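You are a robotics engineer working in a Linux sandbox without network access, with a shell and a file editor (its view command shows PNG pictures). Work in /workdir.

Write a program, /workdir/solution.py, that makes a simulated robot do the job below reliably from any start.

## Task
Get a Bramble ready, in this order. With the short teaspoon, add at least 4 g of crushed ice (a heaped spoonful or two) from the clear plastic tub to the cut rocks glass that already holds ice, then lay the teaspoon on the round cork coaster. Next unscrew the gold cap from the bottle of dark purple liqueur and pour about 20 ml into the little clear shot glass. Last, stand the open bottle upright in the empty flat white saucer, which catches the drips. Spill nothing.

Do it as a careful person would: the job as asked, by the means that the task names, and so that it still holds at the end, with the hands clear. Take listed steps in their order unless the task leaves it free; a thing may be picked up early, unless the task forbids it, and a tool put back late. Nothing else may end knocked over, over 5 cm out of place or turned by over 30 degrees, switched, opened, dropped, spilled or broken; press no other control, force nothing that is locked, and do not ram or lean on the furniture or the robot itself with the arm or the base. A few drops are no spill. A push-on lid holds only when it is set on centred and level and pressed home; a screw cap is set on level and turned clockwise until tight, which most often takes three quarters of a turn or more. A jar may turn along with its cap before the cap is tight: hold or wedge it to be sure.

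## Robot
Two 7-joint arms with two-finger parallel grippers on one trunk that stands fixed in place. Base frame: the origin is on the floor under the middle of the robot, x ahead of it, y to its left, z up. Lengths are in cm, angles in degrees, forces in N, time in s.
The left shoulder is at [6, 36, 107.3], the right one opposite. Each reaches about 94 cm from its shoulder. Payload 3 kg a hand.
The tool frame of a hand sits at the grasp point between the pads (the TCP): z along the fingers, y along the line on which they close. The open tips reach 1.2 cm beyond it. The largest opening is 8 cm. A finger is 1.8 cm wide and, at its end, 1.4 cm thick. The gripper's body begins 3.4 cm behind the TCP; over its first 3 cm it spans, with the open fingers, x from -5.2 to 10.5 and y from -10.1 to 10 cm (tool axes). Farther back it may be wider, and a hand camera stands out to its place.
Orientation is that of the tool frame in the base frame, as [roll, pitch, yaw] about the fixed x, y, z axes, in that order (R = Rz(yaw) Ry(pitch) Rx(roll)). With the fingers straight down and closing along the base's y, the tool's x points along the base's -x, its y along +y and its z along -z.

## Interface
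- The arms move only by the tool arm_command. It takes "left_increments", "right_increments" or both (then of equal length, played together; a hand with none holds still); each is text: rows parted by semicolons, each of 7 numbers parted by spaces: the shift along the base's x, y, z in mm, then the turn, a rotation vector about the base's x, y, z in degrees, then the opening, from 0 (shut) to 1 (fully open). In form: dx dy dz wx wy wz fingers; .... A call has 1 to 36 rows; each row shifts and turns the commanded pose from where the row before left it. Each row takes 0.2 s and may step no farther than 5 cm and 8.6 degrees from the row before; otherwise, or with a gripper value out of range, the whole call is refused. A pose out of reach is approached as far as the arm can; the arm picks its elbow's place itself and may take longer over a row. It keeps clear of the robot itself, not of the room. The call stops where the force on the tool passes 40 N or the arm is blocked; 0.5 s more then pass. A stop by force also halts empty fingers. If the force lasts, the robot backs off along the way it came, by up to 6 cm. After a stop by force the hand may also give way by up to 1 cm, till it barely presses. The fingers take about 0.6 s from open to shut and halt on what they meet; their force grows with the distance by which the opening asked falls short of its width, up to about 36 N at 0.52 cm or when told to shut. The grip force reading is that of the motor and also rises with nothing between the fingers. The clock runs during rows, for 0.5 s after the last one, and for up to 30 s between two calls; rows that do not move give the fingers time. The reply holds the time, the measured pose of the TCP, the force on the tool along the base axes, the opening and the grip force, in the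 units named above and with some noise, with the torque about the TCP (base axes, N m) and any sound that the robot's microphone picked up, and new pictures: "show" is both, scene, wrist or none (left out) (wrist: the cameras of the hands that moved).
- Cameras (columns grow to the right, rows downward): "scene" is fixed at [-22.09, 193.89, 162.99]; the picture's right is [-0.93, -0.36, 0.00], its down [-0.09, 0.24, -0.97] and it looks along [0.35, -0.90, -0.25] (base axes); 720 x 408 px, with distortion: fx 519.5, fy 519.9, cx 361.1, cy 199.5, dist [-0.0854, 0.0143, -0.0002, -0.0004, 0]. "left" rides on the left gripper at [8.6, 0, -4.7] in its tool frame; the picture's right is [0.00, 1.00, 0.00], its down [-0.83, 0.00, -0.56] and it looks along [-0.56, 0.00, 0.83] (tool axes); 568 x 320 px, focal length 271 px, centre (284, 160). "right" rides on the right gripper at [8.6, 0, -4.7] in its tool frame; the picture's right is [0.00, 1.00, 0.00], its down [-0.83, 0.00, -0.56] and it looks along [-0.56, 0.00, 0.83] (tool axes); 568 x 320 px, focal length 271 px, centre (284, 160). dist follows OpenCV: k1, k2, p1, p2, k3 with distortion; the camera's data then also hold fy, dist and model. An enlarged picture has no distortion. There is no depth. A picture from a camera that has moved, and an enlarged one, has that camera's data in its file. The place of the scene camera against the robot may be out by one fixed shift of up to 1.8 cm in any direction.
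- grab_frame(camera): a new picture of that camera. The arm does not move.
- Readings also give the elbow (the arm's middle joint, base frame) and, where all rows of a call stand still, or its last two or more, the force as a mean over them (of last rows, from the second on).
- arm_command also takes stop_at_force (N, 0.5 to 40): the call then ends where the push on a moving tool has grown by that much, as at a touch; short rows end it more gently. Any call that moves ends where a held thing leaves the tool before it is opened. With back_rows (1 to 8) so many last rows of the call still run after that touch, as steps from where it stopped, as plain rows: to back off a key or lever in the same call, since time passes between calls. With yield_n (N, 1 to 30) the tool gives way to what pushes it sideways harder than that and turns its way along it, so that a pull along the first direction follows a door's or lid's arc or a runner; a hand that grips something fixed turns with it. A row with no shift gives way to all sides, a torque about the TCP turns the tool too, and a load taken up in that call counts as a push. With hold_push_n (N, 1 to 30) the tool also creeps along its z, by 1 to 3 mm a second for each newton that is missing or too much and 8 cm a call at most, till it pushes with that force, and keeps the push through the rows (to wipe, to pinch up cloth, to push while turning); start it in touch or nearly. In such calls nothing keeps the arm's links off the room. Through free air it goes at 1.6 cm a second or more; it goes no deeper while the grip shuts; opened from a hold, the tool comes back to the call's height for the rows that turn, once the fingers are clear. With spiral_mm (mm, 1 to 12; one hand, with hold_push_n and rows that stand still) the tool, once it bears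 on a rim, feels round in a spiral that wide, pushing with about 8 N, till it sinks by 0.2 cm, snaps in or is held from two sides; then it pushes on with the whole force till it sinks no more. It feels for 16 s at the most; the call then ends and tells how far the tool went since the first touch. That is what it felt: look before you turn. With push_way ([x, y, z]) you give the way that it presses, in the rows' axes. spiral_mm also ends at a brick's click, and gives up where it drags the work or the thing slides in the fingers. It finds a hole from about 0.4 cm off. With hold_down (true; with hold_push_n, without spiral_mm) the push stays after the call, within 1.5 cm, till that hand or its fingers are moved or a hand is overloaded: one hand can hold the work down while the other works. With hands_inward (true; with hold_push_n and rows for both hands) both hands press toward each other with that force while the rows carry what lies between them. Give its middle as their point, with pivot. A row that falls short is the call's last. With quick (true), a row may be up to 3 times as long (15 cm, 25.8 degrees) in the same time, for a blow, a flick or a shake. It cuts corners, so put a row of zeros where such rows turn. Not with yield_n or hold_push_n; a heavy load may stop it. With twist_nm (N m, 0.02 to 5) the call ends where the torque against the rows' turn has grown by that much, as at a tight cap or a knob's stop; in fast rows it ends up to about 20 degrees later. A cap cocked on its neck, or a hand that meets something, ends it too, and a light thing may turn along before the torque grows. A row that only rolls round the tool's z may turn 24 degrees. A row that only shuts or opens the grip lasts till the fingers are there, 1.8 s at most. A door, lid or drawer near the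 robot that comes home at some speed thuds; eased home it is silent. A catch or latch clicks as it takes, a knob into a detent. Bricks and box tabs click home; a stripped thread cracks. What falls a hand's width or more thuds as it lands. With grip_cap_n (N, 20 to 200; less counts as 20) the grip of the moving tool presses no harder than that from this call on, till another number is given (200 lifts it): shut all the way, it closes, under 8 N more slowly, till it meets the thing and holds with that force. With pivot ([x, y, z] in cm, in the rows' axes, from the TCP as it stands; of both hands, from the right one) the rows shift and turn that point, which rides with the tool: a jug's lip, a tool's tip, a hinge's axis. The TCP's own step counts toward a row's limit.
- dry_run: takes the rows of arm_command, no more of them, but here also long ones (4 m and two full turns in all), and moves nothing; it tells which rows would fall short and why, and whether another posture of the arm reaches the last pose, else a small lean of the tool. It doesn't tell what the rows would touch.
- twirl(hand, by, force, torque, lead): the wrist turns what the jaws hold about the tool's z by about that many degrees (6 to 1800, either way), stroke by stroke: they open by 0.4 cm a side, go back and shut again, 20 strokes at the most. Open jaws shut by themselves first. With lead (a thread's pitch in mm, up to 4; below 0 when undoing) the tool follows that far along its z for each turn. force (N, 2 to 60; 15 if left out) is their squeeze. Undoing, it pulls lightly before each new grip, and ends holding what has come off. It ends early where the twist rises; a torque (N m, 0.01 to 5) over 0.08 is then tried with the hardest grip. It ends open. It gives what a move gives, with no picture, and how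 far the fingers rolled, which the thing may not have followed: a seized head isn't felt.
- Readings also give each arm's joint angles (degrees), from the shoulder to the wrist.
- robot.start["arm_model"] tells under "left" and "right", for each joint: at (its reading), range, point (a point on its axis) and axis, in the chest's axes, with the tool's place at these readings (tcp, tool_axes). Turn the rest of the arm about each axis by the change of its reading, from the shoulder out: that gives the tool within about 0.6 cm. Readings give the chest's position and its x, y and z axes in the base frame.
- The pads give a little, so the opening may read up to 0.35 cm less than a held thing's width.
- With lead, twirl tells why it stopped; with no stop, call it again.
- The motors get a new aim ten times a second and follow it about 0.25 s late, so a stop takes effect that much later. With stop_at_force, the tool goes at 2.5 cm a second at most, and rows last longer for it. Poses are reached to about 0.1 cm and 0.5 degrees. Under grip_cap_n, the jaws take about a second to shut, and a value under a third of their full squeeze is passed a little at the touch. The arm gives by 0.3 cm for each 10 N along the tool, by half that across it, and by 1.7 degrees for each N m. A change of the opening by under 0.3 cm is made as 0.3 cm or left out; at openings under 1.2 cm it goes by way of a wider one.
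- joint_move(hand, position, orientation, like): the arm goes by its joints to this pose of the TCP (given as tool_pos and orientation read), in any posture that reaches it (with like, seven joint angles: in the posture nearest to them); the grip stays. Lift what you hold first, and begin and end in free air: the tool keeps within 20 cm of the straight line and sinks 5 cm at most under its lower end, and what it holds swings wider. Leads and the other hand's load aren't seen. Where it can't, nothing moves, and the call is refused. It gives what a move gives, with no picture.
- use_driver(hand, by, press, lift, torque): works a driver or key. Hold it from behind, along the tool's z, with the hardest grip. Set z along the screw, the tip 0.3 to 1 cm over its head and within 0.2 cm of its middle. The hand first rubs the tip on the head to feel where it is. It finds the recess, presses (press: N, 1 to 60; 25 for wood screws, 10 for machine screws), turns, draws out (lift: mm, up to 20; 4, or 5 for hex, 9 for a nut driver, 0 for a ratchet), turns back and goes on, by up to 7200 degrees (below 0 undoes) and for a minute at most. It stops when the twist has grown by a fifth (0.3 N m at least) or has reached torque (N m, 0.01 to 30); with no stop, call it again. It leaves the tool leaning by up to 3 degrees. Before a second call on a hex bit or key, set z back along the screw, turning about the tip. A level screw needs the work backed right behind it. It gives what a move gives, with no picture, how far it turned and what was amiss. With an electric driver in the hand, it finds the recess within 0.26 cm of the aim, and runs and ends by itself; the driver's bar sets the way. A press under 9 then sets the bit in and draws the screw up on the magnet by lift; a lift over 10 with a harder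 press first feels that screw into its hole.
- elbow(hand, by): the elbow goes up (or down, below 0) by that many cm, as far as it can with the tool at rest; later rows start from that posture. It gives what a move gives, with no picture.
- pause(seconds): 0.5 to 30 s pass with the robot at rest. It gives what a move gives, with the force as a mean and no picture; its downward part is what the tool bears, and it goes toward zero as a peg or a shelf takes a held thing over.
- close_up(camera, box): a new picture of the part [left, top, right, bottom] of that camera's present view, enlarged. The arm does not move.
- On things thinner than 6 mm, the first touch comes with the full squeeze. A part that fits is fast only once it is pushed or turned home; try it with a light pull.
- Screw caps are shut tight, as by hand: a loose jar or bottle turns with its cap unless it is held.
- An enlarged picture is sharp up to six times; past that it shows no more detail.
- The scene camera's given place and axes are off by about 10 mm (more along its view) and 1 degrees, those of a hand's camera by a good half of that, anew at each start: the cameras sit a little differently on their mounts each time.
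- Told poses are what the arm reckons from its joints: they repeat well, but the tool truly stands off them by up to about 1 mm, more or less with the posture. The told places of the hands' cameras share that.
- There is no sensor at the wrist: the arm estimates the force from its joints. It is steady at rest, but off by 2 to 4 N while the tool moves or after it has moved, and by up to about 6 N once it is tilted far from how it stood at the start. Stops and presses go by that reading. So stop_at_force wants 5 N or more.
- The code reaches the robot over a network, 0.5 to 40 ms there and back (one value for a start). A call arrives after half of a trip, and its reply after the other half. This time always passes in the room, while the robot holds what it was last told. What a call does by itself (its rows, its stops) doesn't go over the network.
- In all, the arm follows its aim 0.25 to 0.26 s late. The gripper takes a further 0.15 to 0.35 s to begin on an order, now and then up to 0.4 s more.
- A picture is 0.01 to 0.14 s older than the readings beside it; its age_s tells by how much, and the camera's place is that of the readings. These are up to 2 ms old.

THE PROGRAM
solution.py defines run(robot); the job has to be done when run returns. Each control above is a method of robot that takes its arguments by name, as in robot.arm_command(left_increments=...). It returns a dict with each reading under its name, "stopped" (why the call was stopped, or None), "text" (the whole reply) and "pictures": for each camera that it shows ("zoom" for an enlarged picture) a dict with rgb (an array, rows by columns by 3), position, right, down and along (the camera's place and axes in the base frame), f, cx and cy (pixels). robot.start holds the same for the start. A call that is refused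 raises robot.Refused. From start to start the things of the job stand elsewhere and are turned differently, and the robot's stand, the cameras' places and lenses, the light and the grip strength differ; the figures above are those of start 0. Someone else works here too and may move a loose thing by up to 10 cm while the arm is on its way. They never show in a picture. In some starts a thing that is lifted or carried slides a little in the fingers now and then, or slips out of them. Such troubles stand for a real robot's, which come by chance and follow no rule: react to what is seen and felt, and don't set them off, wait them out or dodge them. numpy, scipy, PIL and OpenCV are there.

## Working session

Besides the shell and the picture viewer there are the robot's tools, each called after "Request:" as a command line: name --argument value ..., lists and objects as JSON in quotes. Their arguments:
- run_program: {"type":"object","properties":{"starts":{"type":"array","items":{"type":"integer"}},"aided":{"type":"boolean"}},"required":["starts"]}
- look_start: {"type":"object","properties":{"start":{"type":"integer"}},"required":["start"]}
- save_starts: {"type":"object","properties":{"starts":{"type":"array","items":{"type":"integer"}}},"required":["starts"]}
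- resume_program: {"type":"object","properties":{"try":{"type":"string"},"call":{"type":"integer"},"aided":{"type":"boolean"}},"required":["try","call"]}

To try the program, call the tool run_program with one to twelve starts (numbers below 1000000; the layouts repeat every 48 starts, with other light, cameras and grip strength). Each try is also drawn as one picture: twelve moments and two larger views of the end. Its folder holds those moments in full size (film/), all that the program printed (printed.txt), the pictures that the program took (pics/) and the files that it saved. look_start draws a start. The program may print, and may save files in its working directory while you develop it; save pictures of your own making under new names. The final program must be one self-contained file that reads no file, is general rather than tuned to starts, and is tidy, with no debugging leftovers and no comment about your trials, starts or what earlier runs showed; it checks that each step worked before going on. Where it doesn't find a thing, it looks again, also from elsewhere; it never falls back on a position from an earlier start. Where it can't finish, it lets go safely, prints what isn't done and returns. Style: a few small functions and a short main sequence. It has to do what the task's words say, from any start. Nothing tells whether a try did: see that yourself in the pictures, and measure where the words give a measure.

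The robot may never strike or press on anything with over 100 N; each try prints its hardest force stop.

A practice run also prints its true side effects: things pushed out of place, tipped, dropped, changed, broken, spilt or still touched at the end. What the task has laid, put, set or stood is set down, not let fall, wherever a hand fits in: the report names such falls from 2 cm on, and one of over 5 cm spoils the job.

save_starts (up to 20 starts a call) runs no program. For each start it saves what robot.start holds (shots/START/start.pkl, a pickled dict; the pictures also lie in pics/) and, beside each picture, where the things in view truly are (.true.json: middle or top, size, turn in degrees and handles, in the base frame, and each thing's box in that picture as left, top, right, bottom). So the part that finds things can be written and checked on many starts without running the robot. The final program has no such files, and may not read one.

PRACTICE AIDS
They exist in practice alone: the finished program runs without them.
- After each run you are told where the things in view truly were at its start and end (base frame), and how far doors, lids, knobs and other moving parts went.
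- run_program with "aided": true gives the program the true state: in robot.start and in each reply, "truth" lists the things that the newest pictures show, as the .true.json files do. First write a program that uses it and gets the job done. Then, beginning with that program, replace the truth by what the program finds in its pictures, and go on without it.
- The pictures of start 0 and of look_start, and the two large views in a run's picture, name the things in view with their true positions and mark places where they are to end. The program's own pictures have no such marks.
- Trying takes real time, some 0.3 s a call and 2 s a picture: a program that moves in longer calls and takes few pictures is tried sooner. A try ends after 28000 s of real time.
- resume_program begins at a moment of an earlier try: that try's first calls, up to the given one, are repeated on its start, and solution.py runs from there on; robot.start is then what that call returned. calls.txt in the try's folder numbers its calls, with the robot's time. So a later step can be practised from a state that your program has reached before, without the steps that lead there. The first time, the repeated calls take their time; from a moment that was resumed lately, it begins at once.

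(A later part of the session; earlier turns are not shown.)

```bash
cd /workdir && ls && wc -l dev/p*.py && cat build.sh && cat dev/p1_motion.py
```

```text
build.sh
build_aided.sh
dev
dev_bak1
dev_bak2
dev_bak3
dev_bak4
dev_bak5
dev_bak6
ed.py
final_v1.py
fuzz.sh
last.sh
lay.py
lay2.py
lv.py
mockall.sh
mont.py
nk.py
pics
plot.py
runs
sh.py
shots
solution.py
st.py
start0
t1.py
t10.py
t11.py
t12.py
t13.py
t14.py
t15.py
t16.py
t17.py
t18.py
t19.py
t2.py
t20.py
t21.py
t22.py
t23.py
t24.py
t25.py
t26.py
t27.py
t28.py
t29.py
t3.py
t30.py
t31.py
t32.py
t33.py
t34.py
t35.py
t36.py
t37.py
t38.py
t39.py
t4.py
t40.py
t41.py
t42.py
t43.py
t44.py
t45.py
t46.py
t47.py
t48.py
t49.py
t5.py
t50.py
t51.py
t52.py
t53.py
t54.py
t55.py
t56.py
t57.py
t58.py
t59.py
t6.py
t60.py
t61.py
t62.py
t63.py
t64.py
t65.py
t66.py
t67.py
t68.py
t69.py
t7.py
t70.py
t71.py
t72.py
t73.py
t74.py
t75.py
t76.py
t77.py
t78.py
t79.py
t8.py
t80.py
t81.py
t82.py
t83.py
t84.py
t85.py
t86.py
t87.py
t88.py
t89.py
t9.py
t90.py
t91.py
v
  457 dev/p1_motion.py
   76 dev/p2_camera.py
  224 dev/p2b_vision.py
  145 dev/p2c_looks.py
  608 dev/p3_job.py
 1510 total
cat dev/p1_motion.py dev/p2_camera.py dev/p2b_vision.py dev/p2c_looks.py dev/p3_job.py > solution.py
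"""Get a Bramble ready: spoon ice into the rocks glass, then pour a shot of liqueur.

Lengths are in cm and angles in degrees, in the base frame. A pose is (position, axes),
a path is a list of poses, and a thing's place on the counter is (x, y, yaw).
"""
from contextlib import suppress
from itertools import product

import cv2
import numpy as np
from scipy.optimize import least_squares
from scipy.spatial.distance import cdist
from scipy.spatial.transform import Rotation

COUNTER = 90.0
TRAVEL_HEIGHT = 33.0
LEAST_BEND = 20.0
UP = np.array([0.0, 0.0, 1.0])
RANDOM = np.random.default_rng(0)

# Half length, half width, corner radius and height of each thing.
SHAPES = {
    "tub": (8.9, 6.3, 2.3, 8.6),
    "rocks glass": (4.1, 4.1, 4.1, 9.6),
    "teaspoon": (7.0, 1.45, 1.45, 1.4),
    "coaster": (5.0, 5.0, 5.0, 0.6),
    "bottle": (3.0, 3.0, 3.0, 22.6),
    "shot glass": (2.5, 2.5, 2.5, 6.0),
    "saucer": (6.8, 6.8, 6.8, 1.8),
    "cap": (1.55, 1.55, 1.55, 2.0),
}

# The hand camera's place and its right, down and along axes, in the tool frame.
CAMERA_PLACE = np.array([8.6, 0.0, -4.7])
CAMERA_AXES = np.array([[0.0, 1.0, 0.0], [-0.827, 0.0, -0.562], [-0.562, 0.0, 0.827]])

# Balls (x, y, z, radius) in the tool frame that cover the gripper's body, camera and wrist.
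HAND_BALLS = np.array(
    [(x, y, -4.5, 1.0) for x in (-0.9, 0.9) for y in np.linspace(-9.2, 9.2, 9)]
    + [(0, y, -7.6, 3.2 - abs(y) / 12) for y in np.linspace(-7.8, 7.8, 7)]
    + [(-3.6, 0, -5.6, 2.0), (8.4, 0, -5.6, 2.1), (5, 0, -7.5, 1.2), (5, 5, -13, 2.8)]
    + [(0, 0, z, 5.2) for z in (-13, -17, -21, -25)])

# Balls that cover the forearm: the share of the way from wrist to elbow, the offset along the wrist's axis, the radius.
FOREARM = np.array([(0, -8, 5.5), (0.25, -7, 4.5), (0, 0, 6), (0.25, 0, 7), (0.5, 0, 7.5), (0.75, 0, 7), (1, 0, 7)])
BARE_ARM = len(FOREARM) + len(HAND_BALLS)

# Balls that cover what is carried, about the middle of its foot.
LOAD_BALLS = {
    "teaspoon": np.array([(5.6, 0, 1.2, 1.3), (3.7, 0, 1.2, 1.3)] + [(x, 0, 1.1 + x / 8, 0.5) for x in range(-7, 3)]),
    "bottle": np.array([(0, 0, z, 3.0) for z in (3, 5.5, 8, 10.5, 12.5)] + [(0, 0, z, 1.45) for z in (17, 19, 21)]
                       + [(2.2 * np.cos(a), 2.2 * np.sin(a), 0.8, 0.9) for a in np.arange(8) * np.pi / 4]),
    "cap": np.array([(0, 0, 1.0, 1.6)]),
}

# Elbow-up postures from which the inverse kinematics sets out, one for each way of the wrist.
POSTURES = np.array([(0, 10, 0, 100, j5, 70, j7) for j5 in (-100, 0, 100) for j7 in (-150, -45, 60)], float)


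class Setback(Exception):
    """A step did not go as it should."""


class NoWay(Setback):
    """None of the paths in question is clear."""


# ---------------------------------------------------------------- geometry

def spin(axis, angle):
    return Rotation.from_rotvec(np.multiply.outer(angle, np.asarray(axis, float)), degrees=True).as_matrix()


def toward(heading):
    return np.array([np.cos(np.radians(heading)), np.sin(np.radians(heading)), 0.0])


def bearing(vector):
    return np.degrees(np.arctan2(vector[1], vector[0]))


def swing(a, b):
    """The smaller angle between two headings."""
    return abs((a - b + 180) % 360 - 180)


def over(place, height=0.0):
    return np.array([place[0], place[1], COUNTER + height])


def apart(a, b):
    return np.hypot(a[0] - b[0], a[1] - b[1])


def raised(pose, by):
    return pose[0] + by * UP, pose[1]


def placed(balls, position, axes):
    """Balls given in a frame's own axes, for one or many poses of that frame."""
    centres = position[..., None, :] + balls[:, :3] @ np.swapaxes(axes, -1, -2)
    return np.concatenate([centres, np.broadcast_to(balls[:, 3:], (*centres.shape[:-1], 1))], -1)


def tool_axes(heading, lean):
    """The camera's side faces the heading; the fingers swing that way from straight down by lean."""
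    return spin(UP, heading) @ spin((0, 1, 0), -lean) @ np.diag([1.0, -1.0, -1.0])


def view_pose(point, distance, heading, down):
    """The camera looks along the heading and down at the point, which shows clear of the fingers."""
    axes = tool_axes(heading + 180, down - 63)
    sight = np.cos(np.radians(down)) * toward(heading) - np.sin(np.radians(down)) * UP
    return point - distance * sight - axes @ CAMERA_PLACE, axes


def gaps(balls, blocks):
    """The distance from each ball to the nearest block. The tub and the rocks glass count by their walls only."""
    least = np.full(balls.shape[:-1], 99.0)
    for name, (x, y, yaw), (length, width, corner, height) in blocks:
        local = np.abs((balls[..., :2] - (x, y)) @ spin(UP, yaw)[:2, :2]) - (length - corner, width - corner)
        side = np.linalg.norm(np.maximum(local, 0), axis=-1) + np.minimum(local.max(-1), 0) - corner
        top = balls[..., 2] - COUNTER - height
        if name in ("tub", "rocks glass"):
            side = np.maximum(side, -side - 0.8 + 0.1 * np.minimum(top, 0))
        gap = np.hypot(np.maximum(side, 0), np.maximum(top, 0)) + np.minimum(np.maximum(side, top), 0)
        least = np.minimum(least, gap - balls[..., 3])
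    return least


# ---------------------------------------------------------------- the arms

class Linkage:
    """Kinematics of one arm, for many postures at once."""

    def __init__(self, start, name):
        model, chest = start["arm_model"][name], np.array(start["chest axes"])
        self.zero = np.array(model["at"])
        self.low, self.high = np.array(model["range"]).T
        self.low[3] = LEAST_BEND
        self.points = np.array(model["point"]) @ chest + start["chest position"]
        self.axes = np.array(model["axis"]) @ chest
        self.tcp = np.array(model["tcp"]) @ chest + start["chest position"]
        self.tool = Rotation.from_matrix((np.array(model["tool_axes"]) @ chest).T).as_matrix()

    def forward(self, q):
        """The tool's position and axes, the joints' points, and the Jacobian (30 cm weigh as a radian)."""
        turn, shift, points, axes = np.tile(np.eye(3), (len(q), 1, 1)), np.zeros((len(q), 3)), [], []
        for j in range(7):
            points.append(turn @ self.points[j] + shift)
            axes.append(turn @ self.axes[j])
            turn = turn @ spin(self.axes[j], q[:, j] - self.zero[j])
            shift = points[j] - turn @ self.points[j]
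        tcp, points, axes = turn @ self.tcp + shift, np.stack(points, 1), np.stack(axes, 1)
        jacobian = np.concatenate([np.cross(axes, tcp[:, None] - points) / 30, axes], 2).transpose(0, 2, 1)
        return tcp, turn @ self.tool, points, jacobian

    def solve(self, q, position, axes, rounds, power):
        """The postures near q that reach the poses, and whether they do.

        The elbow gives way to keep the joints from their limits: only near them if the power is high.
        """
        for left in range(rounds, -1, -1):
            tcp, tool, _, jacobian = self.forward(q)
            twist = Rotation.from_matrix(axes @ tool.transpose(0, 2, 1)).as_rotvec()
            error = np.concatenate([(position - tcp) / 30, twist], 1)[..., None]
            if left == 0:
                return q, np.linalg.norm(error[..., 0], axis=1) < 0.01
            drift = -0.3 * (left > 2) * ((2 * q - self.low - self.high) / (self.high - self.low))[..., None] ** power
            back = jacobian.transpose(0, 2, 1)
            damped = jacobian @ back + 0.002 * np.eye(6)
            step = (drift + back @ np.linalg.solve(damped, error - jacobian @ drift))[..., 0]
            step /= np.maximum(1, np.abs(step).max(1, keepdims=True) / 0.4)
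            q = np.clip(q + np.degrees(step), self.low, self.high)


class Arm:
    """One arm with its gripper and camera."""

    def __init__(self, bar, name):
        self.bar, self.name = bar, name
        self.linkage = Linkage(bar.robot.start, name)
        self.shoulder = self.linkage.points[0]
        self.opening = 1.0
        self.held, self.hold = None, None
        self.camera_error = np.zeros(6)

    def read(self, what):
        return np.array(self.bar.reading[f"{self.name}_{what}"], float)

    @property
    def other(self):
        return next(arm for arm in self.bar.arms if arm is not self)

    @property
    def pose(self):
        return self.read("tool_pos"), Rotation.from_euler("xyz", self.read("orientation"), degrees=True).as_matrix()

    @property
    def load_pose(self):
        position, axes = self.pose
        return position + axes @ self.hold[0], axes @ self.hold[1]

    @property
    def load_place(self):
        position, axes = self.load_pose
        return position[0], position[1], bearing(axes[:, 0])

    @property
    def lost_load(self):
        return self.held is not None and self.read("width") < (5.3 if self.held == "bottle" else 0.07)

    def check_grip(self):
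        if self.lost_load:
            raise Setback(f"the {self.held} has slipped out")

    def forget_load(self):
        """Record that the load has left the hand, and is on the counter below it."""
        self.bar.places[self.held], self.held = self.load_place, None

    def note_load(self, name, position, axes):
        """Record that the hand holds this thing, which has this pose now."""
        tcp, tool = self.pose
        self.held, self.hold = name, (tool.T @ (position - tcp), tool.T @ axes)
        self.bar.places.pop(name, None)

    def carrying(self, position, axes, point=(0, 0, 0)):
        """The tool's pose that gives the load these axes and brings a point of it to the position."""
        tool = axes @ self.hold[1].T
        return position - axes @ point - tool @ self.hold[0], tool

    def aloft(self, pose):
        """A pose at travelling height over this one, drawn in if it is far from the shoulder."""
        position, axes = pose
        wrist = position - 20 * axes[:, 2]
        inward = max(0.0, apart(wrist, self.shoulder) - 64) * toward(bearing(self.shoulder - wrist))
        return over(position + inward, max(TRAVEL_HEIGHT, position[2] - COUNTER)), axes

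    def riding(self):
        """Balls in the tool frame that cover the hand, the fingers and the load, in that order."""
        half = self.read("width") / 2
        fingers = [(0, side * (half + r - 0.3), z, r) for side in (-1, 1) for z, r in ((0.2, 1.0), (-2.0, 1.4))]
        load = placed(LOAD_BALLS[self.held], *self.hold) if self.held else np.zeros((0, 4))
        return np.concatenate([HAND_BALLS, fingers, load])

    def balls(self, q=None):
        """Balls that cover the forearm and all that rides on it, in these postures or the present one."""
        tcp, tool, points, jacobian = self.linkage.forward(self.read("joint angles")[None] if q is None else q)
        wrist, elbow = points[:, 5], points[:, 3]
        centres = wrist[:, None] + FOREARM[:, :2] @ np.stack([elbow - wrist, jacobian[:, 3:, 5]], 1)
        forearm = np.dstack([centres, np.broadcast_to(FOREARM[:, 2], centres.shape[:2])])
        return np.concatenate([forearm, placed(self.riding(), tcp, tool)], 1)

    def strain(self, q, blocks, others):
        """How near postures come to a collision, a joint's limit or a singularity; inf if too near."""
        balls = self.balls(q)
        body = balls[:, :BARE_ARM]
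        room = np.minimum(gaps(balls, blocks).min(1), (body[..., 2] - body[..., 3]).min(1) - COUNTER)
        elbowroom = (cdist(balls[..., :3].reshape(-1, 3), others[:, :3]) - others[:, 3]).min(1).reshape(len(q), -1)
        play = np.minimum(q - self.linkage.low, self.linkage.high - q).min(1)
        jacobian = self.linkage.forward(q)[3]
        agility = np.sqrt(np.abs(np.linalg.eigvalsh(jacobian @ jacobian.transpose(0, 2, 1))[:, 0]))
        ease = np.stack([room / 2.5, (elbowroom - balls[..., 3]).min(1) / 8, play / 30, agility / 0.3])
        return np.where(ease.min(0) > 0.12, (np.log(np.clip(ease, 0.1, 1)) ** 2).sum(0) + (q[:, 2] / 80) ** 4, np.inf)

    def least_strain(self, poses, skip):
        """The strain of the easiest posture for each of the poses."""
        positions, axes = (np.repeat([pose[part] for pose in poses], len(POSTURES), axis=0) for part in (0, 1))
        q, reached = self.linkage.solve(np.tile(POSTURES, (len(poses), 1)), positions, axes, 22, power=3)
        strains = np.where(reached, self.strain(q, self.bar.blocks(skip), self.other.balls()[0]), np.inf)
        return strains.reshape(len(poses), -1).min(1)

    def rehearse(self, positions, axes, cost, jump, blocks, others):
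        """Follow paths in thought: the cheapest one's index and its postures, or None if all fail."""
        here = self.read("joint angles")
        seeds = np.vstack([here, POSTURES]) if jump else here[None]
        index, q = np.repeat(np.arange(len(cost)), len(seeds)), np.tile(seeds, (len(cost), 1))
        cost = cost[index]
        if jump:
            q, reached = self.linkage.solve(q, positions[index, 0], axes[index, 0], 22, power=3)
            cost = cost + np.where(reached, np.abs(q - here).sum(1) / 1500 + (q[:, 2] / 150) ** 2, np.inf)
            for share in np.linspace(1, 0.125, 8):
                cost = cost + (0.5 if share == 1 else 0.05) * self.strain(here + share * (q - here), blocks, others)
        trail = q[:, None]
        for k in range(1, positions.shape[1]):
            shift = positions[:, k] - positions[:, k - 1]
            twist = Rotation.from_matrix(axes[:, k] @ axes[:, k - 1].transpose(0, 2, 1)).as_rotvec()
            steps = int(max(np.linalg.norm(shift, axis=1).max() / 4, np.linalg.norm(twist, axis=1).max() / 0.3)) + 1
            for share in np.arange(1, steps + 1) / steps:
                clear = np.isfinite(cost)
                index, q, cost, trail = index[clear], q[clear], cost[clear], trail[clear]
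                if not len(q):
                    return None
                turned = Rotation.from_rotvec(share * twist[index]).as_matrix() @ axes[index, k - 1]
                q, reached = self.linkage.solve(q, positions[index, k - 1] + share * shift[index], turned, 5, power=7)
                cost = cost + np.where(reached, self.strain(q, blocks, others), np.inf) * 2 / steps / positions.shape[1]
            trail = np.concatenate([trail, q[:, None]], 1)
        best = np.argmin(cost)
        return (index[best], trail[best]) if np.isfinite(cost[best]) else None

    def plan(self, paths, dislike=0.0, skip=(), jump=True, others=None):
        """Choose an easy, clear path of little dislike: its index and the postures along it, or None.

        With jump the arm goes by its joints to a pose above the path, else in a straight line.
        """
        if not paths:
            return None
        blocks, others = self.bar.blocks(skip), self.other.balls()[0] if others is None else others
        paths = [[self.aloft(path[0]) if jump else self.pose] + path for path in paths]
        positions, axes = (np.array([[pose[part] for pose in path] for path in paths]) for part in (0, 1))
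        room = gaps(placed(self.riding(), positions[:, 1:], axes[:, 1:]), blocks).min((1, 2))
        dislike = np.where(room > 0.3, dislike + np.maximum(0, 1 - room / 2.5) ** 2, np.inf)
        dislike += self.bar.variety * RANDOM.random(len(room))
        order, batch = np.argsort(dislike)[:np.isfinite(dislike).sum()], 50 if jump else 400
        for first in range(0, len(order), batch):
            some = order[first:first + batch]
            found = self.rehearse(positions[some], axes[some], dislike[some], jump, blocks, others)
            if found:
                return some[found[0]], found[1]
        return None

    def act(self, control, **arguments):
        """Use one of the robot's controls; returns why it stopped early, if it did."""
        self.bar.reading = getattr(self.bar.robot, control)(**arguments)
        return self.bar.reading["stopped"]

    def increments(self, rows):
        text = "; ".join(" ".join(f"{value:.3f}" for value in (*row, self.opening)) for row in rows)
        return {f"{self.name}_increments": text}

    def legs(self, path, start=None):
        """The shift (mm) and turn that lead to each pose of the path in turn, from the start or the present pose."""
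        return [np.r_[10 * (to[0] - at[0]), Rotation.from_matrix(to[1] @ at[1].T).as_rotvec(degrees=True)]
                for at, to in zip([start or self.pose] + path, path)]

    def can_follow(self, path):
        count = 36 // len(path)
        with suppress(self.bar.robot.Refused):
            reply = self.bar.robot.dry_run(**self.increments(np.repeat(self.legs(path), count, axis=0) / count))
            return "row " not in str(reply.get(f"{self.name} hand would fall short"))
        return False

    def play(self, rows, **stops):
        for first in range(0, len(rows), 36):
            if self.act("arm_command", **self.increments(rows[first:first + 36]), **stops):
                return self.bar.reading["stopped"]
        return None

    def follow(self, path, pace=4.0, **stops):
        """Go through the poses in straight lines, by pace cm a row at the most."""
        rows, (position, axes) = [], path[-1]
        for leg in self.legs(path):
            count = int(max(np.linalg.norm(leg[:3]) / 10 / pace, np.linalg.norm(leg[3:]) / min(8, 2 + 2 * pace))) + 1
            rows += [leg / count] * count
        stopped = self.play(rows, **stops)
        if stopped or np.linalg.norm(self.pose[0] - position) > 0.8 or np.trace(axes @ self.pose[1].T) < 2.997:
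            raise Setback(f"the {self.name} arm did not get there: {stopped or 'it fell short'}")

    def grip(self, opening):
        self.opening = opening
        self.play([np.zeros(6)])

    def rise(self):
        """Lift the tool toward travelling height, as far as it goes."""
        if self.pose[0][2] < COUNTER + TRAVEL_HEIGHT - 3:
            paths = [[raised(self.pose, lift), self.aloft(self.pose)] for lift in (12, 6, 1)]
            plan = next(self.straight_way(paths), None)
            with suppress(Setback):
                self.follow(paths[plan[0]] if plan else next(filter(self.can_follow, paths), paths[-1]))
            self.check_grip()

    def swing_over(self, pose, posture):
        """Go by the joints to a pose aloft, in stages if it is too wide a swing; returns whether the arm got there."""
        for count in (1, 3):
            stages = np.linspace(self.read("joint angles"), posture, count + 1)[1:]
            poses = [*zip(*self.linkage.forward(stages)[:2])][:-1] + [pose]
            with suppress(self.bar.robot.Refused):
                for stage, (position, axes) in zip(stages, map(self.aloft, poses)):
                    self.act("joint_move", hand=self.name, position=position.tolist(), like=stage.tolist(),
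                             orientation=Rotation.from_matrix(axes).as_euler("xyz", degrees=True).tolist())
                return True
        return False

    def reach(self, paths, dislike=0.0, skip=(), others=None):
        """Swing over to the first pose of the easiest clear path, and return that path's index."""
        self.rise()
        dislike = np.zeros(len(paths)) + dislike
        while plan := self.plan(paths, dislike, skip, True, others):
            index, trail = plan
            if self.swing_over(paths[index][0], trail[0]) and self.can_follow(paths[index]):
                self.follow(paths[index][:1])
                return index
            dislike[index] = np.inf
        raise NoWay(f"the {self.name} arm has no clear way")

    def straight_way(self, paths, dislike=0.0, skip=()):
        """The clear paths that the arm can follow from where it is, as plans, the easiest first."""
        dislike = np.zeros(len(paths)) + dislike
        while plan := self.plan(paths, dislike, skip, jump=False):
            if self.can_follow(paths[plan[0]]):
                yield plan
            dislike[plan[0]] = np.inf

    def glide(self, paths, dislike=0.0, skip=(), pace=1.7):
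        """Carry a load gently through the first two poses of the easiest clear path; return its index."""
        for index, _ in self.straight_way(paths, dislike, skip):
            self.follow(paths[index][:2], pace)
            return index
        raise NoWay(f"the {self.name} arm has no clear way")

    def park(self):
        """Wait high up on the arm's own side."""
        headings = np.sign(self.shoulder[1]) * np.array([35, 55, 15])
        paths = [[(over(self.shoulder + 42 * toward(way), 42), tool_axes(way + 180, 0))] for way in headings]
        self.reach(paths, [0, 0.3, 0.6])


class Bar:
    """The robot, and what it knows of the counter."""

    def __init__(self, robot):
        self.robot, self.reading = robot, robot.start
        self.arms = [Arm(self, "left"), Arm(self, "right")]
        self.places, self.variety = {}, 0.0
        self.edge, self.clutter = None, []
        self.ice_sites, self.spoonfuls, self.depth_poured = [], 0.0, 0.0

    def blocks(self, skip=()):
        return self.clutter + [(name, place, SHAPES[name]) for name, place in self.places.items() if name not in skip]

    def arm_for(self, name, point):
        """The arm that holds the thing, else the one nearer to the point."""
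        return min(self.arms, key=lambda arm: (arm.held != name, apart(arm.shoulder, point)))

    def spot(self, along, depth):
        """The point so far to the right along the counter's front edge, and so far in from it."""
        return over(self.edge) + along * toward(self.edge[2] - 90) + depth * toward(self.edge[2])

    def along_and_depth(self, point):
        return [(over(point) - over(self.edge)) @ toward(self.edge[2] + turn) for turn in (-90, 0)]

    def fence(self, left, right):
        """Keep out of the bar tools at the back of the counter and whatever stands beyond these ends."""
        walls = [(0, 31 + 200, 1.0), (0, 34 + 200, 10.0), (0, 37 + 200, 19.0), (0, 52 + 200, 60.0),
                 (left - 200, 200, 7.0),
                 (right + 200, 200, 2.5), (right + 203, 200, 7.0), (right + 200, 22 + 200, 16.0)]
        self.clutter = [("clutter", (*self.spot(along, depth)[:2], self.edge[2]), (200, 200, 0, height))
                        for along, depth, height in walls]

    def free_spots(self, near, radius, margin):
        """Points on the open counter near a point, with this much room all round."""
        along, _ = self.along_and_depth(near)
        spots = np.array([self.spot(along + shift, depth)
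                          for shift, depth in product(np.arange(-radius, radius, 3), np.arange(margin + 1, 30, 3))])
        solids = [("solid", place, shape) for _, place, shape in self.blocks()]
        room = gaps(np.column_stack([spots, np.zeros(len(spots))]), solids)
        return list(spots[room > margin])
```

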